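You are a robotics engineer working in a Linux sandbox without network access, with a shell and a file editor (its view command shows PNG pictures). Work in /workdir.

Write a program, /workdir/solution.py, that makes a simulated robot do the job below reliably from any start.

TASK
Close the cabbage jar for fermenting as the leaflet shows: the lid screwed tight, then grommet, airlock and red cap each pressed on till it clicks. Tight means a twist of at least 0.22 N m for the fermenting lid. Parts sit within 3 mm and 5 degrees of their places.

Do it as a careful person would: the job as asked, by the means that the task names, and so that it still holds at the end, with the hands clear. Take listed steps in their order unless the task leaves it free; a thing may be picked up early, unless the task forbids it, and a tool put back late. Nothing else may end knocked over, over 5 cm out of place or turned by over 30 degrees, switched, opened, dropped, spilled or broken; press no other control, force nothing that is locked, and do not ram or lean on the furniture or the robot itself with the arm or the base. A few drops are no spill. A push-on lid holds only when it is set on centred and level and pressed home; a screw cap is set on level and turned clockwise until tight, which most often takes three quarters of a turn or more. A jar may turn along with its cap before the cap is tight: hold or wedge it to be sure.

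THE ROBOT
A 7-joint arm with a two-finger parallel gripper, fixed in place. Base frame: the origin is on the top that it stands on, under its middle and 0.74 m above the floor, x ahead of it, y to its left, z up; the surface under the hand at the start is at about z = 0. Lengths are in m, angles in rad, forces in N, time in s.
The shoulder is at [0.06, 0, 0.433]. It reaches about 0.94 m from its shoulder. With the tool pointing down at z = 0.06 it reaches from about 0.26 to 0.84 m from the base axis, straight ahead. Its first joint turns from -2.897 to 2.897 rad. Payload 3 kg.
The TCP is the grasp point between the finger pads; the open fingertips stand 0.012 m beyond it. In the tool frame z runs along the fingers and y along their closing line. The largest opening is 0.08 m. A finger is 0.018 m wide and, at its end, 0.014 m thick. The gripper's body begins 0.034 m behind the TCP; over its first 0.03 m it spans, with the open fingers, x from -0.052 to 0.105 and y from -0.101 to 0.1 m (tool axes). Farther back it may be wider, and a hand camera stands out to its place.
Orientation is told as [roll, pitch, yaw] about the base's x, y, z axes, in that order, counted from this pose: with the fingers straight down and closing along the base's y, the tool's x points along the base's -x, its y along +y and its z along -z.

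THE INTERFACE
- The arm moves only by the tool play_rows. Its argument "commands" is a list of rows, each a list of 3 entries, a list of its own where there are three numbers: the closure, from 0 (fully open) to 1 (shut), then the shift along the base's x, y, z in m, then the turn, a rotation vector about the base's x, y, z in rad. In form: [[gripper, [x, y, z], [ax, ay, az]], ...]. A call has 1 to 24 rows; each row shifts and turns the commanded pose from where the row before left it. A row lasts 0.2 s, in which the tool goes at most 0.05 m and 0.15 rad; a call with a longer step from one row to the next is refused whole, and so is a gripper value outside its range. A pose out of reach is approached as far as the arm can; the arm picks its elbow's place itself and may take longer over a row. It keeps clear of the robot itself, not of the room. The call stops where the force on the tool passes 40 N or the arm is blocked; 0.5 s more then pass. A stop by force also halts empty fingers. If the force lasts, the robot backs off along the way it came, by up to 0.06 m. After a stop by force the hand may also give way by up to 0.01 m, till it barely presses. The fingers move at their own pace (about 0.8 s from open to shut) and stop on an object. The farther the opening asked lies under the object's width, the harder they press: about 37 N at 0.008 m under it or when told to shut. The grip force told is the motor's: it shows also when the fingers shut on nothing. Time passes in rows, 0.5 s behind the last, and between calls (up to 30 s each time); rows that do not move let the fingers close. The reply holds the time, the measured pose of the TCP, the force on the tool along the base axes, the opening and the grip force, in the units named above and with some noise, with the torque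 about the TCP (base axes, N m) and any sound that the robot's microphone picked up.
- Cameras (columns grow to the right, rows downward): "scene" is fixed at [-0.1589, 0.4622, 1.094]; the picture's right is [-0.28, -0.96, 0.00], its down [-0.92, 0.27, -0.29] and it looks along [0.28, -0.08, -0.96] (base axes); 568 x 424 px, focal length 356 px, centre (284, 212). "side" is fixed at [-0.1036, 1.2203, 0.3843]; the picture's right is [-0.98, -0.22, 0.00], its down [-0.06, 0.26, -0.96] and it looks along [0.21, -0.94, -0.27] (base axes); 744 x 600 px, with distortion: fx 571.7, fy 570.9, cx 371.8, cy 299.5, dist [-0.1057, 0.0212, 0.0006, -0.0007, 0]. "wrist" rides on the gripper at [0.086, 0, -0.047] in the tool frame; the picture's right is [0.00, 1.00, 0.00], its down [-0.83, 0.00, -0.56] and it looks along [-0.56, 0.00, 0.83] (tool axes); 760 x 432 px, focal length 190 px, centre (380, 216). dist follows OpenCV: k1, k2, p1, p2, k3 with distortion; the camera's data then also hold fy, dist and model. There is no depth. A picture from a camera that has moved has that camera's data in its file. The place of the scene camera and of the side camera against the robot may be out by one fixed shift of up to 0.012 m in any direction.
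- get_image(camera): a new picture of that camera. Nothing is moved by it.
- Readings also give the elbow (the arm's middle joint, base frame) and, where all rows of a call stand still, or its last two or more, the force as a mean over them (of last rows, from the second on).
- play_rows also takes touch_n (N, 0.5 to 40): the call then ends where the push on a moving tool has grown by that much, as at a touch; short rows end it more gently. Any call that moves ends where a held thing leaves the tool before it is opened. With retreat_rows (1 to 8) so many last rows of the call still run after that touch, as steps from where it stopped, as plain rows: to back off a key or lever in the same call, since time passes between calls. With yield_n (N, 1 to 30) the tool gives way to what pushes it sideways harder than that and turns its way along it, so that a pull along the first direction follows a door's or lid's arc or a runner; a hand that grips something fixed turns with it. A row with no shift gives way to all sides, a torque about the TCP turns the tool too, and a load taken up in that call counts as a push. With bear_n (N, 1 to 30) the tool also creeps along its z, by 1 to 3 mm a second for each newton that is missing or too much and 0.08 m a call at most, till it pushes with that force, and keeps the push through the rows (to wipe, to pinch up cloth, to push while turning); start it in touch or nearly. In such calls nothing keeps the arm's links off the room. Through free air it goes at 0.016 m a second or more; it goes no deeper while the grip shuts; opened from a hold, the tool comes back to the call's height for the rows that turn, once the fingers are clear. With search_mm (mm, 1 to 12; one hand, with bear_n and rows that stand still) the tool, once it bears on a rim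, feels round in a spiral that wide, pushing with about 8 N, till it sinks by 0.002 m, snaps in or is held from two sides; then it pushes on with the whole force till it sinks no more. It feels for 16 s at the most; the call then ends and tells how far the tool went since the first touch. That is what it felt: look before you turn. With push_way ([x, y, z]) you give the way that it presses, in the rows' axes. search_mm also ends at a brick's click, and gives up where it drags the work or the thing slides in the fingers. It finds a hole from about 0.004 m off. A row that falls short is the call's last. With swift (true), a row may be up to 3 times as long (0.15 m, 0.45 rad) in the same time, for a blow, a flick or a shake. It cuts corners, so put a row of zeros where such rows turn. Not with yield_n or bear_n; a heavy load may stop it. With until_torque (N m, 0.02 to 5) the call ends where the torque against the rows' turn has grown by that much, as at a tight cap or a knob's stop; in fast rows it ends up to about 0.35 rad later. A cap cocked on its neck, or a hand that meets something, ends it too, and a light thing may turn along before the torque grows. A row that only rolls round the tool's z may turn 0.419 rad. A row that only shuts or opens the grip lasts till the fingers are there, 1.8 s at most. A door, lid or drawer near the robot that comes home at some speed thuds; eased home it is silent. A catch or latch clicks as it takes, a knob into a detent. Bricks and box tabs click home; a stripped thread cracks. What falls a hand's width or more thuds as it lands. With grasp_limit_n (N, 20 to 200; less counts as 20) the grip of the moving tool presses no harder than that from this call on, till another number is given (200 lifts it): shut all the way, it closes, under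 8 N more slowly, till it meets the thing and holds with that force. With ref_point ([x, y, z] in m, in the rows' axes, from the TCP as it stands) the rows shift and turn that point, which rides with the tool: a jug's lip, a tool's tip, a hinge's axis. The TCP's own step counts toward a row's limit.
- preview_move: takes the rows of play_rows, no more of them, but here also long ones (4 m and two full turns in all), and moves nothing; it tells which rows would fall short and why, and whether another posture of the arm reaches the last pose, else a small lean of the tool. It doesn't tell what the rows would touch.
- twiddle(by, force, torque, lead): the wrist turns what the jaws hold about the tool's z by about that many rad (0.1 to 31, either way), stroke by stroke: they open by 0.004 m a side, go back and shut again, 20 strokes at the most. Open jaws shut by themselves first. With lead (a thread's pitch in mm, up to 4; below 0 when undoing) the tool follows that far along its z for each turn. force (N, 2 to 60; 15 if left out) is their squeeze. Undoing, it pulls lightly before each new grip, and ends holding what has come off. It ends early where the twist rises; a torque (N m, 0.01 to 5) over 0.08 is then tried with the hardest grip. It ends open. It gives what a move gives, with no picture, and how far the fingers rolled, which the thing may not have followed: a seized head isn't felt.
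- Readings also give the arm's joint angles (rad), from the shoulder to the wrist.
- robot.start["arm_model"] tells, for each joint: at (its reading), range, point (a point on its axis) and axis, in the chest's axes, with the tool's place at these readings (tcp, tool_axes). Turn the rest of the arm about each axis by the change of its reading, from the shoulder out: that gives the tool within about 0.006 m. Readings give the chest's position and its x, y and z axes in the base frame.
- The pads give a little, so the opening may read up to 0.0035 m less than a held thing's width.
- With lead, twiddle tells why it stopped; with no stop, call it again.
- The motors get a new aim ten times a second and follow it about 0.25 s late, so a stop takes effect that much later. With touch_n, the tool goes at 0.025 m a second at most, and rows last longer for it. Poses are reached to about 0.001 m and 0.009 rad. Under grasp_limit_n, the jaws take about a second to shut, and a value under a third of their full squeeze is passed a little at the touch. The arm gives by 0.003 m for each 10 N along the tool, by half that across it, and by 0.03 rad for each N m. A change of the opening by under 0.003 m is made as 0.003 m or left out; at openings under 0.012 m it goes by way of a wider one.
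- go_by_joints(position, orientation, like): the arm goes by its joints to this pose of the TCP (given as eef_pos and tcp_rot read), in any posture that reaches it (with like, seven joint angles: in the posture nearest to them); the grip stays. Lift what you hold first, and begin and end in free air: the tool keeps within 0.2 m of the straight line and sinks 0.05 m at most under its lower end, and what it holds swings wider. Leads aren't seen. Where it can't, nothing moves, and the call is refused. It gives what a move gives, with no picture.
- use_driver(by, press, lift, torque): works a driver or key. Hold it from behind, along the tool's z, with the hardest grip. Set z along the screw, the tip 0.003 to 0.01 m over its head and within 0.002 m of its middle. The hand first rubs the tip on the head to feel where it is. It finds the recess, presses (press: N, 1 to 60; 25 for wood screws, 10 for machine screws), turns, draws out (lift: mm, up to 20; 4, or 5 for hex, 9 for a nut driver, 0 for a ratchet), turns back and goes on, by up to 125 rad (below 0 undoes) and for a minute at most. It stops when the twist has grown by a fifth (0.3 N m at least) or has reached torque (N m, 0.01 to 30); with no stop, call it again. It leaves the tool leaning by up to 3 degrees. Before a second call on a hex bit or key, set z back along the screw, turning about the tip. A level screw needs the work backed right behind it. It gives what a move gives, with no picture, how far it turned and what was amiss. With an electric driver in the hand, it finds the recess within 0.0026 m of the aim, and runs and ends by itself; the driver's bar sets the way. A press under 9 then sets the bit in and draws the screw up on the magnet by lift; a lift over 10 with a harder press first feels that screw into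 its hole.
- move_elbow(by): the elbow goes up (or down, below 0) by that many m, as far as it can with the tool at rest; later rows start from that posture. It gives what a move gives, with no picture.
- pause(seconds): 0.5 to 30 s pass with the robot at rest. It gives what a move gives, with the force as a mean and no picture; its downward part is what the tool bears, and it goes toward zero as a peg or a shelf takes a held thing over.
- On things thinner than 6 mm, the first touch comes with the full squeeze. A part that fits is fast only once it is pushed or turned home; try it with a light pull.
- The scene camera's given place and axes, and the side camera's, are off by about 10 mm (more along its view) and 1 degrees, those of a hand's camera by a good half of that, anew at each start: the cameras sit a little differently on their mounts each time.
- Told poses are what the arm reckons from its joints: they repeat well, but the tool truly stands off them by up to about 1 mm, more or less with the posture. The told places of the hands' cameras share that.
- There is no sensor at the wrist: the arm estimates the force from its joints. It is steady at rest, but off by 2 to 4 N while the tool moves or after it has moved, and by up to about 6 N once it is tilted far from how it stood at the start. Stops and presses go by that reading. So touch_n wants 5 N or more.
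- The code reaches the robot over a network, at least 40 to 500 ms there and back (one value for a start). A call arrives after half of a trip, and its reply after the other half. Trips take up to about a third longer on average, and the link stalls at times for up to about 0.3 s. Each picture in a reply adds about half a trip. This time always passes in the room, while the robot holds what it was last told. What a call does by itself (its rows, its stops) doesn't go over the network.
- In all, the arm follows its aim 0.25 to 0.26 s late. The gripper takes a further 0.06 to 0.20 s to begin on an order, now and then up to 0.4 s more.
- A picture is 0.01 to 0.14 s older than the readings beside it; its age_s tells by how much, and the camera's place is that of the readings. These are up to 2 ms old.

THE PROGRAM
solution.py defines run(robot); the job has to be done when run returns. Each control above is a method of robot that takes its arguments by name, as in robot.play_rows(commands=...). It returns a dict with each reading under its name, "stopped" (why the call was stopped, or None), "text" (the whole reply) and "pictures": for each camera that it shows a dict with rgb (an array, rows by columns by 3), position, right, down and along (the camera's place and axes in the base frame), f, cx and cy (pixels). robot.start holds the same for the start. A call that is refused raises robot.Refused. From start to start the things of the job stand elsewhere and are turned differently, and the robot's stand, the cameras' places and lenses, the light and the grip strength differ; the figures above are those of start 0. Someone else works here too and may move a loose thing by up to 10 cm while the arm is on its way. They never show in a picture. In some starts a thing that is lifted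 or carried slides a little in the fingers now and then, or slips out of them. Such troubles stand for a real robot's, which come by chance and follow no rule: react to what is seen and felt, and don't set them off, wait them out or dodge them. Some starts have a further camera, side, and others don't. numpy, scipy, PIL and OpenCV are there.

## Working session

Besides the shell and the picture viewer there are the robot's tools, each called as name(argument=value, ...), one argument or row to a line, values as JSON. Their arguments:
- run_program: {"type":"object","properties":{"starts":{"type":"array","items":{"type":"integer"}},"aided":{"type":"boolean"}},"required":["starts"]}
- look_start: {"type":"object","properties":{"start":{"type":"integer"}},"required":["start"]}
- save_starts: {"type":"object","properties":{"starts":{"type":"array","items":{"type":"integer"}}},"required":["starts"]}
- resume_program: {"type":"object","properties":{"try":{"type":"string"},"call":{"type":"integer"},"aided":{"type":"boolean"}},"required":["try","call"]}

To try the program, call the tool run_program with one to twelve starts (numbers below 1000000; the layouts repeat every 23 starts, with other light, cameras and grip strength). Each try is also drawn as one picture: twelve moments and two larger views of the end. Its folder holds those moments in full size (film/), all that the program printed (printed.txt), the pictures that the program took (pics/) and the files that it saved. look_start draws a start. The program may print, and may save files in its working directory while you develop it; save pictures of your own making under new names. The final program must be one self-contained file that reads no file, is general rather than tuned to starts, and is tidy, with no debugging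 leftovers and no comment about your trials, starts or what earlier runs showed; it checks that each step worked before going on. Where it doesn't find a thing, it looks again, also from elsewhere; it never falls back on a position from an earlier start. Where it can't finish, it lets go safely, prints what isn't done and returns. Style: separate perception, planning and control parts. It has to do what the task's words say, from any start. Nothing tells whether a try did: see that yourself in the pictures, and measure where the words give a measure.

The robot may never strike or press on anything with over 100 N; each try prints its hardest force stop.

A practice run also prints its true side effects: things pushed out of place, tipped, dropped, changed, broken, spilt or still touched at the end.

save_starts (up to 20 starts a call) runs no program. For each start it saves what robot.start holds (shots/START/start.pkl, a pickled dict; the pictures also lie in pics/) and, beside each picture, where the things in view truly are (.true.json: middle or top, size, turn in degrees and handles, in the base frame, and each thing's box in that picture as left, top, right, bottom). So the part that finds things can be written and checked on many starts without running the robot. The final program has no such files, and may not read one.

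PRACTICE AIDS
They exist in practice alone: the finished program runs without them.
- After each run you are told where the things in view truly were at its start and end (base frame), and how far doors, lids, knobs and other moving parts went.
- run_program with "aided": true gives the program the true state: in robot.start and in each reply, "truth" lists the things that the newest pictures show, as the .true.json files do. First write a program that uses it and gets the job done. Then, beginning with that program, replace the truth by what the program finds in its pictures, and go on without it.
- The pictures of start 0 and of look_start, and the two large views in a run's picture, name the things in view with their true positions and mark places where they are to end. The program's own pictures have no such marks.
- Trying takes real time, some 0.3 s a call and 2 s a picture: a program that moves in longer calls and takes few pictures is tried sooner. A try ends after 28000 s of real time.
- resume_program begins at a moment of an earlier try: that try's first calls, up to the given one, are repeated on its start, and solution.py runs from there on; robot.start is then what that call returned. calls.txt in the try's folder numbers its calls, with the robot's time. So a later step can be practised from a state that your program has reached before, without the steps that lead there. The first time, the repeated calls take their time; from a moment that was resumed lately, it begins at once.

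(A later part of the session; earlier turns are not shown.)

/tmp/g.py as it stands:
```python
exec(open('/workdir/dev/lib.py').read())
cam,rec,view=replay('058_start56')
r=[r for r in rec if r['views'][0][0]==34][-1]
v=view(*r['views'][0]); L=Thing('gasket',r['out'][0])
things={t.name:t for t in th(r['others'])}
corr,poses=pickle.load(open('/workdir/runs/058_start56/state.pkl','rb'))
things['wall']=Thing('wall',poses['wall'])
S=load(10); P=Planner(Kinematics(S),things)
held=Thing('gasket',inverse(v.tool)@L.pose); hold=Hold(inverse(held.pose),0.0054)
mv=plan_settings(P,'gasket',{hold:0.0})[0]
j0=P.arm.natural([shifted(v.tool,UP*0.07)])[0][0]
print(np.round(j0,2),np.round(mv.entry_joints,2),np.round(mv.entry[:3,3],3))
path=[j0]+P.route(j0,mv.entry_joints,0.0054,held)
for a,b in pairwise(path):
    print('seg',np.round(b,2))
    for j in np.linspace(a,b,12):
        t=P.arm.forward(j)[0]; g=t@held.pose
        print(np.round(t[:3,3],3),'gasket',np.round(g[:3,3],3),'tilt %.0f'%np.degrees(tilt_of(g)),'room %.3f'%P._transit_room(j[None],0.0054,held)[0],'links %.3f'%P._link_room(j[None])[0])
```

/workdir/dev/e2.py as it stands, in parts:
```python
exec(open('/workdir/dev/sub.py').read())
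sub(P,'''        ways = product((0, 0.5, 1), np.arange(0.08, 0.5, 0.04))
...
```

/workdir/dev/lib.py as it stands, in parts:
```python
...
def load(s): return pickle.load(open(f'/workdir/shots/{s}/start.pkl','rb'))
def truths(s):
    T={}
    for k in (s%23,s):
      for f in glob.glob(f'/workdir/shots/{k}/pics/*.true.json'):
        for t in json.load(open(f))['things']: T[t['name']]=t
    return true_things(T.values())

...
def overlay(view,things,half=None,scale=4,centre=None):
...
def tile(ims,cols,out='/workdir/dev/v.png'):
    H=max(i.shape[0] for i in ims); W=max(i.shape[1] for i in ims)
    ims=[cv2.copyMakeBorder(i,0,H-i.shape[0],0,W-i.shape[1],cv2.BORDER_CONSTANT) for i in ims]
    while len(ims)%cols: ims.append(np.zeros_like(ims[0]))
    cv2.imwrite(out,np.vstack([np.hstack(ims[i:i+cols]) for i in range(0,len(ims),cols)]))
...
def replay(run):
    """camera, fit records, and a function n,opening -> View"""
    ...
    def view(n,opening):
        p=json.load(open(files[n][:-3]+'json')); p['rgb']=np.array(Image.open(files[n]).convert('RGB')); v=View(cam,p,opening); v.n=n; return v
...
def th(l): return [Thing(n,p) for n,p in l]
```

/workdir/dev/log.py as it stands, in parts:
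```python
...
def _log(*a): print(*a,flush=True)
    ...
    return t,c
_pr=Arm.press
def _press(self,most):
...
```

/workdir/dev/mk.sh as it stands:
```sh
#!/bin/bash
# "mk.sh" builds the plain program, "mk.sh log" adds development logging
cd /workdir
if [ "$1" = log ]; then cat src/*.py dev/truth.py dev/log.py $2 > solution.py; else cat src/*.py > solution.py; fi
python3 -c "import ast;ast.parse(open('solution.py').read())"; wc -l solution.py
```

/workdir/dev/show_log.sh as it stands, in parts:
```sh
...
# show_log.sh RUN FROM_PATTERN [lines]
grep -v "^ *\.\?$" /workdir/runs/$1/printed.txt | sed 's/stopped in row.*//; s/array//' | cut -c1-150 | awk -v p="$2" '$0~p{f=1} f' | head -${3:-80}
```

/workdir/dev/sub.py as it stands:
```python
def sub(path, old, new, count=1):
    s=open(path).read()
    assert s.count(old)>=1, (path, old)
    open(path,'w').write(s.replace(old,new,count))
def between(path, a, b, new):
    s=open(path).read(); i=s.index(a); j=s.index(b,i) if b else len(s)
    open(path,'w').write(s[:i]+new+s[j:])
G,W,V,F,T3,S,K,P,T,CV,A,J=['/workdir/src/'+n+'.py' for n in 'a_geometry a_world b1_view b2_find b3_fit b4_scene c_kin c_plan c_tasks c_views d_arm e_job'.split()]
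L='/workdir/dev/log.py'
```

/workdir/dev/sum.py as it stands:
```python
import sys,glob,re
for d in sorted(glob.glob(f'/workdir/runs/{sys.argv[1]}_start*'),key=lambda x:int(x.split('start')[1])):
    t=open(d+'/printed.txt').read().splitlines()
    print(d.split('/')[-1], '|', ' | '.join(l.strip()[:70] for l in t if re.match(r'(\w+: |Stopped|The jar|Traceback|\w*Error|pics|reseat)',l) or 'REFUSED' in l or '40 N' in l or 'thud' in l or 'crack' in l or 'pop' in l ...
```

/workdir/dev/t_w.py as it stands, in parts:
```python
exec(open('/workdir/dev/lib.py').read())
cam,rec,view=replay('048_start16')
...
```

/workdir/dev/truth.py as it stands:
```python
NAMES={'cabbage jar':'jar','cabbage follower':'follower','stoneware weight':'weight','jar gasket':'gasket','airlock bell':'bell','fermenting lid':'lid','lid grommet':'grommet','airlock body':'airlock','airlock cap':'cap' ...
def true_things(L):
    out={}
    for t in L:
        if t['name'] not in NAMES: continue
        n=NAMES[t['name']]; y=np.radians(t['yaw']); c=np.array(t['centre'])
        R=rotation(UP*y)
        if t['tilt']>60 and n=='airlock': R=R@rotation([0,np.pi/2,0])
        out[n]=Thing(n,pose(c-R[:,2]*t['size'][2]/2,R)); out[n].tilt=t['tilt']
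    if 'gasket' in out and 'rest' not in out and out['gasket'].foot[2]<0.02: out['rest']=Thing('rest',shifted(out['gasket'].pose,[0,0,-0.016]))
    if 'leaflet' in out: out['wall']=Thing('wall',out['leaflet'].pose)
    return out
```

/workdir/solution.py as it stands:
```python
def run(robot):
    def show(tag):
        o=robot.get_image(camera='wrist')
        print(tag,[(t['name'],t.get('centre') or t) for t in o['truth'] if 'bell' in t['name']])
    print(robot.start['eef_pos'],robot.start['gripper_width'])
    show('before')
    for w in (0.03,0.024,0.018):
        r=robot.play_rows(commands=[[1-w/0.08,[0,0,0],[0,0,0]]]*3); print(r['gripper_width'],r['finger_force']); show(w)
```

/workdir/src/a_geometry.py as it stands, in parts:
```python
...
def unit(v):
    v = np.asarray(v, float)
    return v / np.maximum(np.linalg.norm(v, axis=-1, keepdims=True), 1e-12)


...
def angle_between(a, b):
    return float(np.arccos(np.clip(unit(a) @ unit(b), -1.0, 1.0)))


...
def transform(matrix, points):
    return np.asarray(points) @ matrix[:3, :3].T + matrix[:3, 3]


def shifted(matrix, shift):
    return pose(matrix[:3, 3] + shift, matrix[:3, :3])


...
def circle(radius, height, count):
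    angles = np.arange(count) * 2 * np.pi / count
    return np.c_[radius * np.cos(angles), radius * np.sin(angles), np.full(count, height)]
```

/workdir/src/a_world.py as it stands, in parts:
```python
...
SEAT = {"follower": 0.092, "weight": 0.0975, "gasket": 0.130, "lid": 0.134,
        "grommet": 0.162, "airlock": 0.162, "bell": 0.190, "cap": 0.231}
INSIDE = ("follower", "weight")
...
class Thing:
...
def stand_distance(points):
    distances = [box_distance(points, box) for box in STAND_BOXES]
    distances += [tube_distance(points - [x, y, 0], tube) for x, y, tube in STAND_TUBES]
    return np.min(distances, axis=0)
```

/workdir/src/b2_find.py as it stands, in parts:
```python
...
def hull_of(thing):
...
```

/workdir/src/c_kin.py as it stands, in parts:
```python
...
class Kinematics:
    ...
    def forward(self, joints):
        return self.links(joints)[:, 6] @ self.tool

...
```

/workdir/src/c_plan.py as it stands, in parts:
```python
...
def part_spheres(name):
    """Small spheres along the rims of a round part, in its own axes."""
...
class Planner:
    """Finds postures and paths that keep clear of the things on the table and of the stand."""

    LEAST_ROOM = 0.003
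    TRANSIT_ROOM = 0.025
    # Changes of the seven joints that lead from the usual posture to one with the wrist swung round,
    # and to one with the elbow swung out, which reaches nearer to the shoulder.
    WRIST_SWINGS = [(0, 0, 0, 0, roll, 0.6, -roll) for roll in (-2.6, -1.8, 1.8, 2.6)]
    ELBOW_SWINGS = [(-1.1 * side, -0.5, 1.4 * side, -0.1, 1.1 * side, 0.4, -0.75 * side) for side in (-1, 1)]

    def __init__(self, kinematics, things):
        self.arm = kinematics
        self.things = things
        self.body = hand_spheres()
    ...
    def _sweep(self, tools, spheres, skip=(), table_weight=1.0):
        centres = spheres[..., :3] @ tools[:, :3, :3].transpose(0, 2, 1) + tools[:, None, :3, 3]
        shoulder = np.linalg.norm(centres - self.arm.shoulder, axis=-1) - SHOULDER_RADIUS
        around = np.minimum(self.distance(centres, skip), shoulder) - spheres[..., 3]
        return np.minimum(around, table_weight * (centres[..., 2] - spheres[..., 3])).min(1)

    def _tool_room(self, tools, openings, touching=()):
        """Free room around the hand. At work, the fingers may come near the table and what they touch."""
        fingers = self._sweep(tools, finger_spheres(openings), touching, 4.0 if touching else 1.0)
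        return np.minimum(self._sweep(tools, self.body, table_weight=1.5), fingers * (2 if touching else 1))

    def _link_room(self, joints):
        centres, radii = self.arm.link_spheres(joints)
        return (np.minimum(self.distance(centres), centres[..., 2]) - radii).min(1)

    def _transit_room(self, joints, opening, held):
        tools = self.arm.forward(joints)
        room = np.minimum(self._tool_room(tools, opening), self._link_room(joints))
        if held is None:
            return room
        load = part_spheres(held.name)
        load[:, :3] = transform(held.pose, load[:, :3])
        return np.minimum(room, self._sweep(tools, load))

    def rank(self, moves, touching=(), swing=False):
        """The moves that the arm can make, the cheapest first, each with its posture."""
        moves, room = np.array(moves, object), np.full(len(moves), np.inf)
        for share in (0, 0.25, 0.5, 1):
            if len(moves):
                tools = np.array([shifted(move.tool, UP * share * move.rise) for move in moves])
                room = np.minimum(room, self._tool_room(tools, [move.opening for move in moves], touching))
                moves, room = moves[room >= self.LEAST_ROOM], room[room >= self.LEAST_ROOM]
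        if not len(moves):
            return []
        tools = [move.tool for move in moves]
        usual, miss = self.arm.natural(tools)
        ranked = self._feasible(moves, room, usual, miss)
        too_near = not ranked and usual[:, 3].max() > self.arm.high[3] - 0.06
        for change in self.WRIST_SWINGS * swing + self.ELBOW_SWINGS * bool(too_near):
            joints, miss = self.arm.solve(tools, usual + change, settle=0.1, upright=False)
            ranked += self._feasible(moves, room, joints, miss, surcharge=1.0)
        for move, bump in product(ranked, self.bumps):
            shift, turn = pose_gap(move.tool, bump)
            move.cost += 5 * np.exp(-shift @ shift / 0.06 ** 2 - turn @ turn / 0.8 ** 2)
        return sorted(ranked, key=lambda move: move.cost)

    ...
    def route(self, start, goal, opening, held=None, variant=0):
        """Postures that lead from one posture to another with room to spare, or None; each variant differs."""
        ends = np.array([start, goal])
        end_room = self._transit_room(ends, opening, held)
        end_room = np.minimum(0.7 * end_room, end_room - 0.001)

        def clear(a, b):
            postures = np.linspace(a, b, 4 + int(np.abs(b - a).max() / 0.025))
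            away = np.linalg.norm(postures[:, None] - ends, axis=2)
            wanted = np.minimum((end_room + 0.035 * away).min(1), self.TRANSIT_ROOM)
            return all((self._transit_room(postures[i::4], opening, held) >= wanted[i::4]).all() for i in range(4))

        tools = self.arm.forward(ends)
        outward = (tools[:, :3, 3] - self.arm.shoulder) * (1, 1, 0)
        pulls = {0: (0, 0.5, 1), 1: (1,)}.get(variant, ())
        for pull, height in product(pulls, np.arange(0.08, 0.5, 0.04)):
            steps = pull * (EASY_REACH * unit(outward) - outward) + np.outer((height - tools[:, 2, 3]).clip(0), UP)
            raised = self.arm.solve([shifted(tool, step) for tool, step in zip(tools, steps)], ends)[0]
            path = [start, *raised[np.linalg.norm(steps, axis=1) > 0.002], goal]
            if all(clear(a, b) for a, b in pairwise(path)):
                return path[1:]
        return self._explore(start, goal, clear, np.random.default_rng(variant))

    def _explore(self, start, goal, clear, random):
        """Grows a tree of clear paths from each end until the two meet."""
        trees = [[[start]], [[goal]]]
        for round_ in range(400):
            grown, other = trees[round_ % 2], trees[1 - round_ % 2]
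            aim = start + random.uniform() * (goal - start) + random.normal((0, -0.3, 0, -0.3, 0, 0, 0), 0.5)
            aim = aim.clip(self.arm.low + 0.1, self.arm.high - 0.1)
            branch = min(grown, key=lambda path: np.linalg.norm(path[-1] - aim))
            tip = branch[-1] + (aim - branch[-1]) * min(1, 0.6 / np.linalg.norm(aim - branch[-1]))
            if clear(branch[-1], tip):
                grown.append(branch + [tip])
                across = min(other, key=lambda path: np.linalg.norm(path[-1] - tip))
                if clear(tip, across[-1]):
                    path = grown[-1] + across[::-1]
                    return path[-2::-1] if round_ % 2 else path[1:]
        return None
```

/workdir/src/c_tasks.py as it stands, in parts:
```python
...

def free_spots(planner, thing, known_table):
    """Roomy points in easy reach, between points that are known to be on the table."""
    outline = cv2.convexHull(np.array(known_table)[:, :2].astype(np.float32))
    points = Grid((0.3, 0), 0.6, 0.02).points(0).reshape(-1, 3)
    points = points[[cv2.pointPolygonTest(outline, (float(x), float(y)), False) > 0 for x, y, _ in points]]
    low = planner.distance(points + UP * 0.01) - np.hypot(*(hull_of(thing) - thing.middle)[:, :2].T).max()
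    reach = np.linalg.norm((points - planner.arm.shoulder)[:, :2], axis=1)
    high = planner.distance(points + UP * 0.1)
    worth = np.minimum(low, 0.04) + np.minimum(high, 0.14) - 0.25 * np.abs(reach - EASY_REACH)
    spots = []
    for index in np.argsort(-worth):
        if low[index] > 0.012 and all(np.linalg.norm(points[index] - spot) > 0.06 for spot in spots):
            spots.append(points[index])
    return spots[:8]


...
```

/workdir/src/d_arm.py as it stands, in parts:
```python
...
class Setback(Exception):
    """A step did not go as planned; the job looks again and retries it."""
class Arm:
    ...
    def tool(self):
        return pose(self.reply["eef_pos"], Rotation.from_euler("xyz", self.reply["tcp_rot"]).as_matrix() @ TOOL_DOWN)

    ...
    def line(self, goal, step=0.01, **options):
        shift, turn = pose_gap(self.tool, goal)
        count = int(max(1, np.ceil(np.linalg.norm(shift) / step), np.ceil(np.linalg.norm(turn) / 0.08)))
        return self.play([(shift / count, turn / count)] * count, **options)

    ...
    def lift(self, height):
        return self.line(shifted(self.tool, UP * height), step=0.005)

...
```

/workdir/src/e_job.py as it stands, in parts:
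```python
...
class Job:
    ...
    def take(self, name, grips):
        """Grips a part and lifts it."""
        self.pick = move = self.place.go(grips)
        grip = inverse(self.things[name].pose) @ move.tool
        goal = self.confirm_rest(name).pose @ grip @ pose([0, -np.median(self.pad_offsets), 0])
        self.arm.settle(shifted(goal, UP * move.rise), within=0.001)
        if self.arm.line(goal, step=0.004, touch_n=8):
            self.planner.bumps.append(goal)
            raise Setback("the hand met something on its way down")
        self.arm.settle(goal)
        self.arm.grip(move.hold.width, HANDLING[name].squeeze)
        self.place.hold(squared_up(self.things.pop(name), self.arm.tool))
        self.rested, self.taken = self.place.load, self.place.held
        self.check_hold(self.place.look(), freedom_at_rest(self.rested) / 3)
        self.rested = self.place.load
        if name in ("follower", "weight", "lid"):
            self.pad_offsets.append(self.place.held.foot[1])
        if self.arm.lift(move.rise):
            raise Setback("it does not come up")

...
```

```bash
cd /workdir && cat > /tmp/st2.py <<'E'
exec(open('/workdir/dev/lib.py').read())
for d in sorted(glob.glob('/workdir/runs/048_start*')+glob.glob('/workdir/runs/05[0-8]_start*')):
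    run=d.split('/')[-1]
    try: cam,rec,view=replay(run)
    except Exception as e: continue
    t=open(d+'/printed.txt').read()
    caps=[r for r in rec if r['things'][0][0]=='cap' and len(r['views'])==1 and r['things'][0][1][2,3]>0.24]
    if len(caps)<2: continue
    ns=sorted({r['views'][0][0] for r in caps})[-2:]; out=[]
    for n in ns:
        c=[r for r in caps if r['views'][0][0]==n][0]; a=[r for r in rec if r['jointly'] and r['views'][0][0]==n]
        if not a or 'cap' not in c['truth'] or 'airlock' not in c['truth']: continue
        v=view(*c['views'][0]); R=v.tool[:3,:3]; X=unit(R[:,0]*(1,1,0)); Y=np.cross(UP,X); B=np.array([X,Y,UP])
        ec=B@(Thing('cap',c['out'][0]).middle-c['truth']['cap']['centre'])*1000; ea=B@(Thing('airlock',a[0]['out'][0]).middle-c['truth']['airlock']['centre'])*1000
        out.append('cap %5.1f %5.1f %5.1f air %5.1f %5.1f rel %5.1f %5.1f'%(*ec,*ea[:2],*(ea-ec)[:2]))
    blk=t[t.rindex('set_on_jar cap'):]; blk=blk[:blk.index('inspect')] if 'inspect' in blk else blk
    print(run[:3],run[9:].ljust(2),'lean %2.0f'%np.degrees(angle_between(R[:,2],-UP)),' | '.join(out),'POP'*('pop' in blk),'snap'*('snap' in blk),'touch'*blk.count('stop t'))
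E
python3 /tmp/st2.py
```

```text
048 14 lean  0 cap   1.1   0.4   0.7 air  -0.6   1.3 rel  -1.7   0.9 | cap   0.9   0.9   0.4 air  -0.6   1.4 rel  -1.5   0.6 POP snap 
048 17 lean  1 cap   0.8   1.0   0.7 air  -1.2   1.0 rel  -1.9   0.1 | cap   0.1   1.1   0.5 air  -1.7   0.7 rel  -1.7  -0.5 POP snap 
048 20 lean  8 cap  -1.5  -0.5  -1.8 air  -1.2  -0.3 rel   0.4   0.2 | cap  -2.4  -1.0  -1.9 air  -1.4  -0.3 rel   1.1   0.7   
048 22 lean 25 cap   1.0  -1.2  -1.6 air  -0.0  -1.2 rel  -1.0   0.1 | cap   0.8  -1.6  -1.2 air   0.0  -1.5 rel  -0.8   0.0   
054 13 lean  1 cap  -0.0  -0.8   0.2 air  -0.9   0.0 rel  -0.9   0.9 | cap   0.8  -0.8  -0.1 air  -1.4  -0.6 rel  -2.1   0.1   touchtouchtouchtouchtouchtouchtouchtouch
056 1  lean 35 cap   6.0  -0.4   3.3 air  -0.2  -0.5 rel  -6.2  -0.1 | cap   8.6   0.2   1.8 air  -0.4  -0.4 rel  -9.0  -0.6   touchtouchtouchtouchtouch
056 13 lean 36 cap   9.4   2.5   2.6 air  -0.9   0.6 rel -10.3  -1.9 | cap  11.1   2.3   2.3 air  -1.4   1.0 rel -12.4  -1.3   touchtouchtouchtouchtouchtouchtouchtouch
056 15 lean  0 cap   0.2   0.9   0.3 air  -0.4   1.4 rel  -0.6   0.5 | cap   0.5   1.3   0.1 air  -0.4   1.5 rel  -0.9   0.2   
057 16 lean  8 cap  -0.2  -0.0  -0.5 air  -0.9   1.2 rel  -0.7   1.2 | cap  -0.1   1.1  -0.1 air  -0.8   1.5 rel  -0.7   0.4   
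057 18 lean 15 cap   0.3  -0.5  -0.6 air  -0.4  -0.6 rel  -0.7  -0.1 | cap  -0.3  -0.5  -0.4 air  -0.5  -0.8 rel  -0.3  -0.2   
057 19 lean  0 cap  -1.0   0.7   0.0 air  -1.6   1.2 rel  -0.6   0.5 | cap  -0.9   0.5  -0.2 air  -1.6   1.5 rel  -0.8   1.0   
057 2  lean  0 cap   1.0  -1.2  -0.3 air  -0.6  -1.7 rel  -1.6  -0.6 | cap   0.6  -1.5  -0.7 air  -0.7  -1.7 rel  -1.3  -0.2   
057 21 lean 45 cap   1.2   0.4  -0.8 air  -1.4   0.6 rel  -2.6   0.2 | cap   0.9  -0.3  -0.7 air  -1.2   0.6 rel  -2.1   0.9   
058 4  lean  0 cap   1.1  -0.5  -0.5 air   0.2   0.3 rel  -1.0   0.8 | cap   1.1   0.2  -0.7 air  -0.1   0.5 rel  -1.1   0.3   
058 46 lean  0 cap   0.1   0.1   0.6 air  -1.0  -0.2 rel  -1.1  -0.3 | cap   0.6  -0.1   0.4 air  -1.1  -0.5 rel  -1.6  -0.3   
058 51 lean  0 cap  -0.8  -0.6   0.7 air  -2.6  -0.8 rel  -1.7  -0.1 | cap  -1.0  -1.0   0.3 air  -2.5  -0.7 rel  -1.5   0.3   
058 52 lean  0 cap  -1.0   1.1   0.3 air  -1.7   0.7 rel  -0.7  -0.4 | cap  -0.2   1.2   0.9 air  -2.0   0.7 rel  -1.8  -0.5 POP snap 
058 53 lean  0 cap  -0.4  -0.5  -0.6 air  -0.0  -0.5 rel   0.4  -0.0 | cap   0.3  -0.7  -0.7 air   0.0  -0.3 rel  -0.3   0.4   
058 54 lean  8 cap   0.6   0.2   0.5 air  -1.4  -0.6 rel  -2.1  -0.8 | cap   0.6   0.3   0.4 air  -1.4  -0.7 rel  -2.0  -1.0   
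058 55 lean  0 cap   1.2   0.4   1.0 air  -0.9   0.7 rel  -2.0   0.3 | cap   1.9   1.1   1.5 air  -1.1   0.4 rel  -3.0  -0.7   
058 57 lean  8 cap   0.6   0.2   0.7 air  -0.6   0.4 rel  -1.2   0.2 | cap   1.0   0.7   0.4 air  -0.6   0.6 rel  -1.6  -0.1   
058 58 lean  1 cap   0.3  -0.8  -0.3 air  -0.3  -0.2 rel  -0.6   0.5 | cap  -0.0  -0.6  -0.4 air  -0.1  -0.2 rel  -0.1   0.4   
058 60 lean  0 cap   0.5   0.6  -0.4 air  -0.3   0.3 rel  -0.8  -0.3 | cap   1.0   0.8   0.2 air  -0.4   0.4 rel  -1.4  -0.4   
058 61 lean 15 cap  -1.0  -0.8  -0.8 air  -1.6  -0.3 rel  -0.6   0.6 | cap  -1.2  -0.9  -0.6 air  -1.5  -0.1 rel  -0.4   0.8   
```

```bash
cd /workdir && cat > /tmp/o2.py <<'E'
exec(open('/workdir/dev/lib.py').read())
ims=[]
for run in ('058_start52','058_start55','058_start51'):
    cam,rec,view=replay(run)
    a=[r for r in rec if r['jointly']][-2:]
    for r in a:
        n=r['views'][0][0]; v=view(*r['views'][0]); c=[q for q in rec if q['views'][0][0]==n and q['things'][0][0]=='cap'][0]
        A=Thing('airlock',r['out'][0]); C=Thing('cap',c['out'][0])
        ims.append(overlay(v,[A,C],52,5,centre=A.foot+UP*0.072))
tile(ims[::2]+ims[1::2],3)
E
python3 /tmp/o2.py
```

```text
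(no output)
```

View /workdir/dev/v.png

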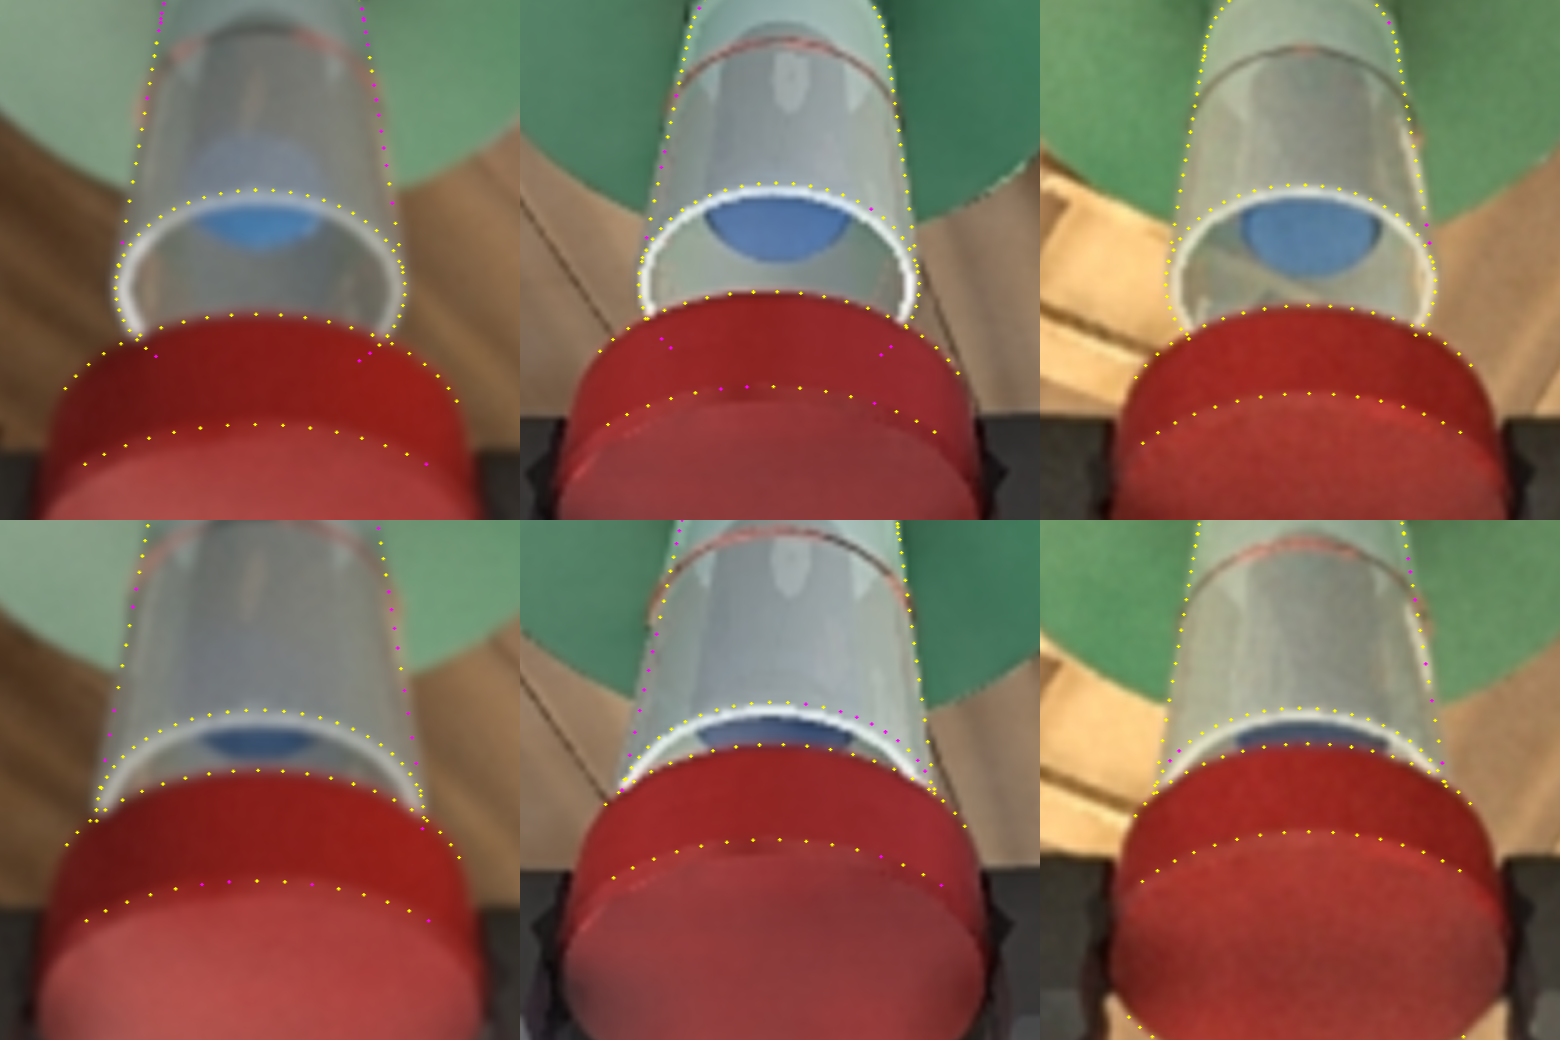

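```bash
cd /workdir && python3 - <<'E'
import json,glob
T={}
for f in glob.glob('shots/*/pics/*.true.json'):
    for t in json.load(open(f))['things']:
        if t['name'] in('airlock body','airlock cap','airlock bell','lid grommet'): T.setdefault(t['name'],set()).add(str(t.get('size')))
print(T)
E
cat > /tmp/st3.py <<'E'
exec(open('/workdir/dev/lib.py').read())
D=[]
for d in sorted(glob.glob('/workdir/runs/048_start*')+glob.glob('/workdir/runs/05[78]_start*')):
    run=d.split('/')[-1]
    try: cam,rec,view=replay(run)
    except Exception as e: continue
    for a in [r for r in rec if r['jointly'] and r['things'][0][0]=='airlock' and len(r['views'])==1]:
        n=a['views'][0][0]; c=[r for r in rec if r['views'][0][0]==n and not r['jointly']]
        if c and 'airlock' in a['truth'] and c[0]['things'][0][0] in a['truth']: D.append((view(*a['views'][0]),a,c[0]))
print(len(D))
def test(tag,dz=0):
    out={'cap':[],'bell':[]}
    for v,a,c in D:
        R=v.tool[:3,:3]; X=unit(R[:,0]*(1,1,0)); B=np.array([X,np.cross(UP,X),UP]); name=c['things'][0][0]
        A=th(a['things']); A[0].pose=shifted(A[0].pose,UP*dz)
        (A,),ca=fit([v],A,a['freedom'],th(a['others']),a['reach'],True); (C,),cc=fit([v],th(c['things']),c['freedom'],th(c['others']),c['reach'])
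        out[name].append([*(B@(A.middle-a['truth']['airlock']['centre'])*1000)[:2],*(B@(C.middle-c['truth'][name]['centre'])*1000),ca[0],cc[0]])
    for k,o in out.items():
        o=np.array(o); rel=o[:,:2]-o[:,2:4]
        print(tag,k,len(o),'air',o[:,:2].mean(0).round(2),'part',o[:,2:5].mean(0).round(2),'rel',rel.mean(0).round(2),'sd',rel.std(0).round(2),'conf',o[:,5:].mean(0).round(3))
test('base')
for r in (0.0175,0.0172):
  for top in (0.078,0.0785,0.079):
    TUBES['airlock'][1]=(0,r,0.018,top); test('r %.4f top %.4f'%(r,top))
E
python3 /tmp/st3.py
```

```text
{'airlock bell': {'[0.021, 0.021, 0.036]'}, 'lid grommet': {'[0.025, 0.025, 0.018]'}, 'airlock body': {'[0.036, 0.036, 0.078]'}, 'airlock cap': {'[0.042, 0.042, 0.012]'}}
80
base cap 40 air [-0.94  0.07] part [ 0.19 -0.04 -0.14] rel [-1.12  0.12] sd [0.82 0.52] conf [0.713 0.807]
base bell 40 air [-0.41 -0.21] part [ 0.4  -0.19 -0.39] rel [-0.81 -0.02] sd [1.18 0.55] conf [  nan 0.761]
r 0.0175 top 0.0780 cap 40 air [-0.6   0.06] part [ 0.19 -0.04 -0.14] rel [-0.79  0.1 ] sd [0.83 0.59] conf [0.673 0.807]
r 0.0175 top 0.0780 bell 40 air [-0.25 -0.18] part [ 0.4  -0.19 -0.39] rel [-0.65  0.01] sd [1.1  0.52] conf [  nan 0.761]
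r 0.0175 top 0.0785 cap 40 air [-0.52  0.09] part [ 0.19 -0.04 -0.14] rel [-0.71  0.13] sd [0.91 0.58] conf [0.693 0.807]
r 0.0175 top 0.0785 bell 40 air [-0.14 -0.17] part [ 0.4  -0.19 -0.39] rel [-0.54  0.02] sd [1.09 0.53] conf [  nan 0.761]
r 0.0175 top 0.0790 cap 40 air [-0.42  0.12] part [ 0.19 -0.04 -0.14] rel [-0.61  0.16] sd [0.89 0.58] conf [0.684 0.807]
r 0.0175 top 0.0790 bell 40 air [-0.01 -0.16] part [ 0.4  -0.19 -0.39] rel [-0.41  0.03] sd [1.09 0.55] conf [  nan 0.761]
r 0.0172 top 0.0780 cap 40 air [-0.49  0.26] part [ 0.19 -0.04 -0.14] rel [-0.68  0.3 ] sd [0.93 0.69] conf [0.592 0.807]
r 0.0172 top 0.0780 bell 40 air [-0.05 -0.21] part [ 0.4  -0.19 -0.39] rel [-0.45 -0.02] sd [1.07 0.59] conf [  nan 0.761]
r 0.0172 top 0.0785 cap 40 air [-0.38  0.25] part [ 0.19 -0.04 -0.14] rel [-0.57  0.29] sd [0.88 0.71] conf [0.623 0.807]
r 0.0172 top 0.0785 bell 40 air [ 0.04 -0.15] part [ 0.4  -0.19 -0.39] rel [-0.35  0.04] sd [1.03 0.58] conf [  nan 0.761]
r 0.0172 top 0.0790 cap 40 air [-0.23  0.19] part [ 0.19 -0.04 -0.14] rel [-0.42  0.23] sd [0.9 0.7] conf [0.63  0.807]
r 0.0172 top 0.0790 bell 40 air [ 0.15 -0.14] part [ 0.4  -0.19 -0.39] rel [-0.25  0.05] sd [1.06 0.6 ] conf [  nan 0.761]
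```

```bash
cd /workdir && python3 - <<'E'
s=open('/tmp/st3.py').read()
s=s[:s.index("test('base')")]+'''
for dz in (0.0005,0.001,0.0015): test('dz %.4f'%dz,dz)
for b in (0.017,0.019,0.020):
    TUBES['airlock']=[(0,0.0047,0,b),(0,0.0178,b,0.078)]; test('bottom %.4f'%b)
TUBES['airlock']=[(0,0.0047,0,0.018),(0,0.0178,0.018,0.078)]
for v,a,c in D: a['freedom']=np.diag([0.0025,0.0025,0.001,0,0,0])[:3]
test('sinking')
'''
open('/tmp/st3.py','w').write(s)
E
python3 /tmp/st3.py
```

```text
80
dz 0.0005 cap 40 air [-0.64  0.08] part [ 0.19 -0.04 -0.14] rel [-0.83  0.12] sd [0.79 0.51] conf [0.732 0.807]
dz 0.0005 bell 40 air [-0.24 -0.2 ] part [ 0.4  -0.19 -0.39] rel [-0.64 -0.01] sd [1.15 0.56] conf [  nan 0.761]
dz 0.0010 cap 40 air [-0.37  0.07] part [ 0.19 -0.04 -0.14] rel [-0.56  0.12] sd [0.79 0.51] conf [0.723 0.807]
dz 0.0010 bell 40 air [-0.09 -0.19] part [ 0.4  -0.19 -0.39] rel [-0.49  0.  ] sd [1.11 0.55] conf [  nan 0.761]
dz 0.0015 cap 40 air [-0.13  0.08] part [ 0.19 -0.04 -0.14] rel [-0.32  0.12] sd [0.85 0.49] conf [0.711 0.807]
dz 0.0015 bell 40 air [ 0.05 -0.19] part [ 0.4  -0.19 -0.39] rel [-0.34 -0.  ] sd [1.06 0.57] conf [  nan 0.761]
bottom 0.0170 cap 40 air [-1.24  0.06] part [ 0.19 -0.04 -0.14] rel [-1.43  0.1 ] sd [0.91 0.51] conf [0.715 0.807]
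bottom 0.0170 bell 40 air [-0.56 -0.21] part [ 0.4  -0.19 -0.39] rel [-0.96 -0.02] sd [1.27 0.56] conf [  nan 0.761]
bottom 0.0190 cap 40 air [-0.48  0.06] part [ 0.19 -0.04 -0.14] rel [-0.67  0.11] sd [0.77 0.51] conf [0.663 0.807]
bottom 0.0190 bell 40 air [-0.2  -0.21] part [ 0.4  -0.19 -0.39] rel [-0.6  -0.02] sd [1.11 0.55] conf [  nan 0.761]
bottom 0.0200 cap 40 air [0.04 0.05] part [ 0.19 -0.04 -0.14] rel [-0.15  0.09] sd [0.79 0.49] conf [0.62  0.807]
bottom 0.0200 bell 40 air [ 0.04 -0.21] part [ 0.4  -0.19 -0.39] rel [-0.36 -0.02] sd [1.11 0.56] conf [  nan 0.761]
sinking cap 40 air [-0.31  0.07] part [ 0.19 -0.04 -0.14] rel [-0.5   0.11] sd [0.92 0.49] conf [0.747 0.807]
sinking bell 40 air [-0.39 -0.21] part [ 0.4  -0.19 -0.39] rel [-0.79 -0.02] sd [1.12 0.56] conf [  nan 0.761]
```

```bash
cd /workdir && cat > /tmp/e.py <<'E'
exec(open('/workdir/dev/sub.py').read())
sub(W,'"grommet": 0.162, "airlock": 0.162,','"grommet": 0.162, "airlock": 0.163,')
sub(P,'''    TRANSIT_ROOM = 0.025
''','''    TRANSIT_ROOM, DROOP_ROOM = 0.025, 0.05  # the latter for the gasket, which may hang lower than it was seen
''')
sub(P,'''        end_room = np.minimum(0.7 * end_room, end_room - 0.001)
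''','''        end_room = np.minimum(0.7 * end_room, end_room - 0.001)
        ample = self.DROOP_ROOM if held and held.name == "gasket" and variant < 2 else self.TRANSIT_ROOM
''')
sub(P,'''.min(1), self.TRANSIT_ROOM)''','''.min(1), ample)''')
sub(T,'''def free_spots(''','''def free_rise(load):
    """How far a part is lifted straight up: only a little where it lies under the stand's plate."""
    swept = hull_of(load) + np.linspace(0, PICK_RISE, 15)[:, None, None] * UP
    return PICK_RISE if stand_distance(swept).min() > 0.004 else 0.025


def free_spots(''')
sub(J,'''        if self.arm.lift(move.rise):
            raise Setback("it does not come up")''','''        if self.arm.lift(free_rise(self.rested)):
            raise Setback("it does not come up")''')
E
python3 /tmp/e.py; cat > /tmp/g2.py <<'E'
exec(open('/workdir/dev/lib.py').read())
for s in range(23):
    W=truths(s)
    print(s,[(n,round(float(stand_distance(hull_of(t)+np.linspace(0,0.07,15)[:,None,None]*UP).min()),3)) for n,t in W.items() if n in ORDER and stand_distance(hull_of(t)+np.linspace(0,0.07,15)[:,None,None]*UP).min()<0.012],end='; ')
E
python3 /tmp/g2.py; sed -i 's/UP\*0.07/UP*0.025/; s/np.linspace(a,b,12)/np.linspace(a,b,7)/' /tmp/g.py; python3 /tmp/g.py
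```

```text
0 [('airlock', 0.007)]; 1 []; 2 [('weight', 0.005)]; 3 []; 4 [('follower', -0.006)]; 5 []; 6 []; 7 []; 8 []; 9 []; 10 [('gasket', -0.014)]; 11 []; 12 []; 13 []; 14 []; 15 []; 16 []; 17 []; 18 []; 19 [('follower', 0.002)]; 20 []; 21 []; 22 []; [ 0.6   0.56  0.33  2.74  0.55  0.22 -2.96] [-0.2   0.06 -0.    2.53 -0.01  0.98 -3.15] [ 0.418 -0.075  0.233]
seg [ 0.33  0.17  0.05  2.68  0.55  0.39 -3.12]
[0.194 0.235 0.05 ] gasket [0.203 0.169 0.041] tilt 0 room 0.025 links 0.105
[0.238 0.231 0.065] gasket [0.243 0.165 0.054] tilt 3 room 0.030 links 0.112
[0.28  0.222 0.083] gasket [0.282 0.156 0.07 ] tilt 6 room 0.052 links 0.122
[0.321 0.209 0.102] gasket [0.319 0.143 0.088] tilt 9 room 0.062 links 0.136
[0.359 0.192 0.124] gasket [0.354 0.127 0.108] tilt 13 room 0.080 links 0.116
[0.394 0.171 0.148] gasket [0.386 0.107 0.13 ] tilt 16 room 0.088 links 0.127
[0.426 0.146 0.174] gasket [0.415 0.083 0.154] tilt 19 room 0.081 links 0.166
seg [ 0.01 -0.31 -0.21  2.08  0.23  0.33 -3.2 ]
[0.426 0.146 0.174] gasket [0.415 0.083 0.154] tilt 19 room 0.081 links 0.166
[0.508 0.128 0.239] gasket [0.499 0.066 0.215] tilt 30 room 0.105 links 0.192
[0.578 0.095 0.32 ] gasket [0.571 0.033 0.294] tilt 41 room 0.158 links 0.210
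[0.63  0.049 0.412] gasket [ 0.625 -0.013  0.386] tilt 52 room 0.197 links 0.197
[ 0.66  -0.007  0.514] gasket [ 0.657 -0.07   0.488] tilt 63 room 0.184 links 0.184
[ 0.666 -0.07   0.62 ] gasket [ 0.663 -0.133  0.598] tilt 73 room 0.169 links 0.169
[ 0.646 -0.134  0.729] gasket [ 0.642 -0.198  0.709] tilt 84 room 0.154 links 0.154
seg [-0.29 -0.07  0.06  2.07  0.04  0.65 -3.25]
[ 0.646 -0.134  0.729] gasket [ 0.642 -0.198  0.709] tilt 84 room 0.154 links 0.154
[ 0.654 -0.131  0.696] gasket [ 0.65  -0.197  0.68 ] tilt 79 room 0.162 links 0.162
[ 0.661 -0.131  0.663] gasket [ 0.656 -0.197  0.649] tilt 74 room 0.172 links 0.172
[ 0.665 -0.132  0.629] gasket [ 0.66  -0.198  0.617] tilt 69 room 0.183 links 0.183
[ 0.667 -0.134  0.595] gasket [ 0.661 -0.201  0.585] tilt 63 room 0.194 links 0.194
[ 0.666 -0.137  0.56 ] gasket [ 0.661 -0.204  0.552] tilt 58 room 0.207 links 0.207
[ 0.662 -0.141  0.527] gasket [ 0.658 -0.208  0.52 ] tilt 53 room 0.219 links 0.219
seg [-0.2   0.06 -0.    2.53 -0.01  0.98 -3.15]
[ 0.662 -0.141  0.527] gasket [ 0.658 -0.208  0.52 ] tilt 53 room 0.219 links 0.219
[ 0.637 -0.132  0.463] gasket [ 0.631 -0.199  0.455] tilt 44 room 0.226 links 0.226
[ 0.604 -0.122  0.404] gasket [ 0.596 -0.188  0.395] tilt 35 room 0.219 links 0.232
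[ 0.565 -0.11   0.351] gasket [ 0.555 -0.176  0.341] tilt 26 room 0.163 links 0.239
[ 0.52  -0.099  0.305] gasket [ 0.509 -0.164  0.294] tilt 18 room 0.125 links 0.245
[ 0.471 -0.087  0.265] gasket [ 0.458 -0.152  0.255] tilt 9 room 0.098 links 0.233
[ 0.418 -0.075  0.233] gasket [ 0.403 -0.14   0.224] tilt 0 room 0.069 links 0.189
```

```bash
cd /workdir && cat > /tmp/e.py <<'E'
exec(open('/workdir/dev/sub.py').read())
between(P,'    def _transit_room(','    def rank(','''    def carry_room(self, tools, opening, held):
        """Free room around the hand and what it holds."""
        room = self._tool_room(tools, opening)
        if held is None:
            return room
        load = part_spheres(held.name)
        load[:, :3] = transform(held.pose, load[:, :3])
        return np.minimum(room, self._sweep(tools, load))

    def _transit_room(self, joints, opening, held):
        return np.minimum(self.carry_room(self.arm.forward(joints), opening, held), self._link_room(joints))

''')
between(T,'def free_rise(','def free_spots(','''def plan_lift(planner, tool, opening, held):
    """Tool poses that lift a part: straight up, or with a step aside where something overhangs it."""
    def column(aside):
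        return np.array([shifted(tool, aside + UP * rise) for rise in np.linspace(0.025, PICK_RISE, 7)])

    straight = column(0)
    if planner.carry_room(straight, opening, held).min() > 0.002:
        return [straight[-1]]
    best = max(map(column, circle(0.03, 0, 16)), key=lambda tools: planner.carry_room(tools, opening, held).min())
    return [straight[0], best[0], best[-1]]


''')
sub(J,'''        if self.arm.lift(free_rise(self.rested)):
            raise Setback("it does not come up")''','''        for goal in plan_lift(self.planner, self.arm.tool, self.arm.opening, self.place.held):
            if self.arm.line(goal, step=0.005):
                raise Setback("it does not come up")''')
E
python3 /tmp/e.py; sed -i 's/j0=P.arm.natural(\[shifted(v.tool,UP\*0.025)\])/lf=plan_lift(P,v.tool,0.0054,held); print([g[:3,3].round(3) for g in lf]); j0=P.arm.natural([lf[-1]])/' /tmp/g.py; python3 /tmp/g.py
```

```text
[array([0.194, 0.235, 0.05 ]), array([0.224, 0.235, 0.05 ]), array([0.224, 0.235, 0.095])]
[ 0.8   0.36  0.11  2.75  0.62  0.44 -3.01] [-0.2   0.06 -0.    2.53 -0.01  0.98 -3.15] [ 0.418 -0.075  0.233]
seg [ 0.83 -0.06  0.03  2.84  0.41  0.74 -2.81]
[0.224 0.235 0.095] gasket [0.233 0.169 0.086] tilt 0 room 0.015 links 0.099
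[0.226 0.238 0.114] gasket [0.235 0.172 0.104] tilt 0 room 0.018 links 0.101
[0.227 0.24  0.132] gasket [0.236 0.174 0.122] tilt 0 room 0.030 links 0.103
[0.228 0.24  0.149] gasket [0.236 0.174 0.139] tilt 1 room 0.045 links 0.107
[0.227 0.24  0.167] gasket [0.235 0.173 0.157] tilt 0 room 0.061 links 0.111
[0.226 0.238 0.184] gasket [0.234 0.172 0.174] tilt 0 room 0.077 links 0.116
[0.224 0.235 0.2  ] gasket [0.233 0.169 0.191] tilt 0 room 0.081 links 0.122
seg [-0.2   0.06 -0.    2.53 -0.01  0.98 -3.15]
[0.224 0.235 0.2  ] gasket [0.233 0.169 0.191] tilt 0 room 0.081 links 0.122
[0.275 0.21  0.205] gasket [0.28  0.143 0.195] tilt 1 room 0.115 links 0.143
[0.322 0.172 0.21 ] gasket [0.323 0.105 0.2  ] tilt 1 room 0.115 links 0.147
[0.362 0.123 0.216] gasket [0.359 0.057 0.205] tilt 1 room 0.087 links 0.178
[0.393 0.065 0.221] gasket [ 0.386 -0.002  0.211] tilt 1 room 0.061 links 0.212
[ 0.412 -0.002  0.227] gasket [ 0.401 -0.068  0.217] tilt 1 room 0.067 links 0.196
[ 0.418 -0.075  0.233] gasket [ 0.403 -0.14   0.224] tilt 0 room 0.069 links 0.189
```

```bash
cd /workdir && cat > /tmp/e.py <<'E'
exec(open('/workdir/dev/sub.py').read())
sub(P,'''                    return path[-2::-1] if round_ % 2 else path[1:]
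        return None
''','''                    return self._shortened(path[::-1] if round_ % 2 else path, clear)
        return None

    def _shortened(self, path, clear):
        """The postures of a path after its first, without those that can be left out."""
        if len(path) == 1:
            return []
        farthest = next(index for index in range(len(path) - 1, 0, -1) if index == 1 or clear(path[0], path[index]))
        return [path[farthest]] + self._shortened(path[farthest:], clear)
''')
sub(L,"_pr=Arm.press","""_ex=Planner._explore
def _explore(self,*a):
    p=_ex(self,*a); _log('   RRT',p and [np.round(self.arm.forward(j)[0][:3,3],2).tolist() for j in p]); return p
Planner._explore=_explore
_pl=plan_lift
def plan_lift(*a):
    p=_pl(*a)
    if len(p)>1: _log('   ASIDE',np.round(p[1][:3,3]-p[0][:3,3],3))
    return p
_pr=Arm.press""")
s=open('/workdir/dev/sum.py').read().replace("or 'REFUSED' in l","or 'REFUSED' in l or 'RRT' in l or 'ASIDE' in l").replace("'40 N' in l","'its limit' in l"); open('/workdir/dev/sum.py','w').write(s)
E
python3 /tmp/e.py; dev/mk.sh log
```

```text
2076 solution.py
```

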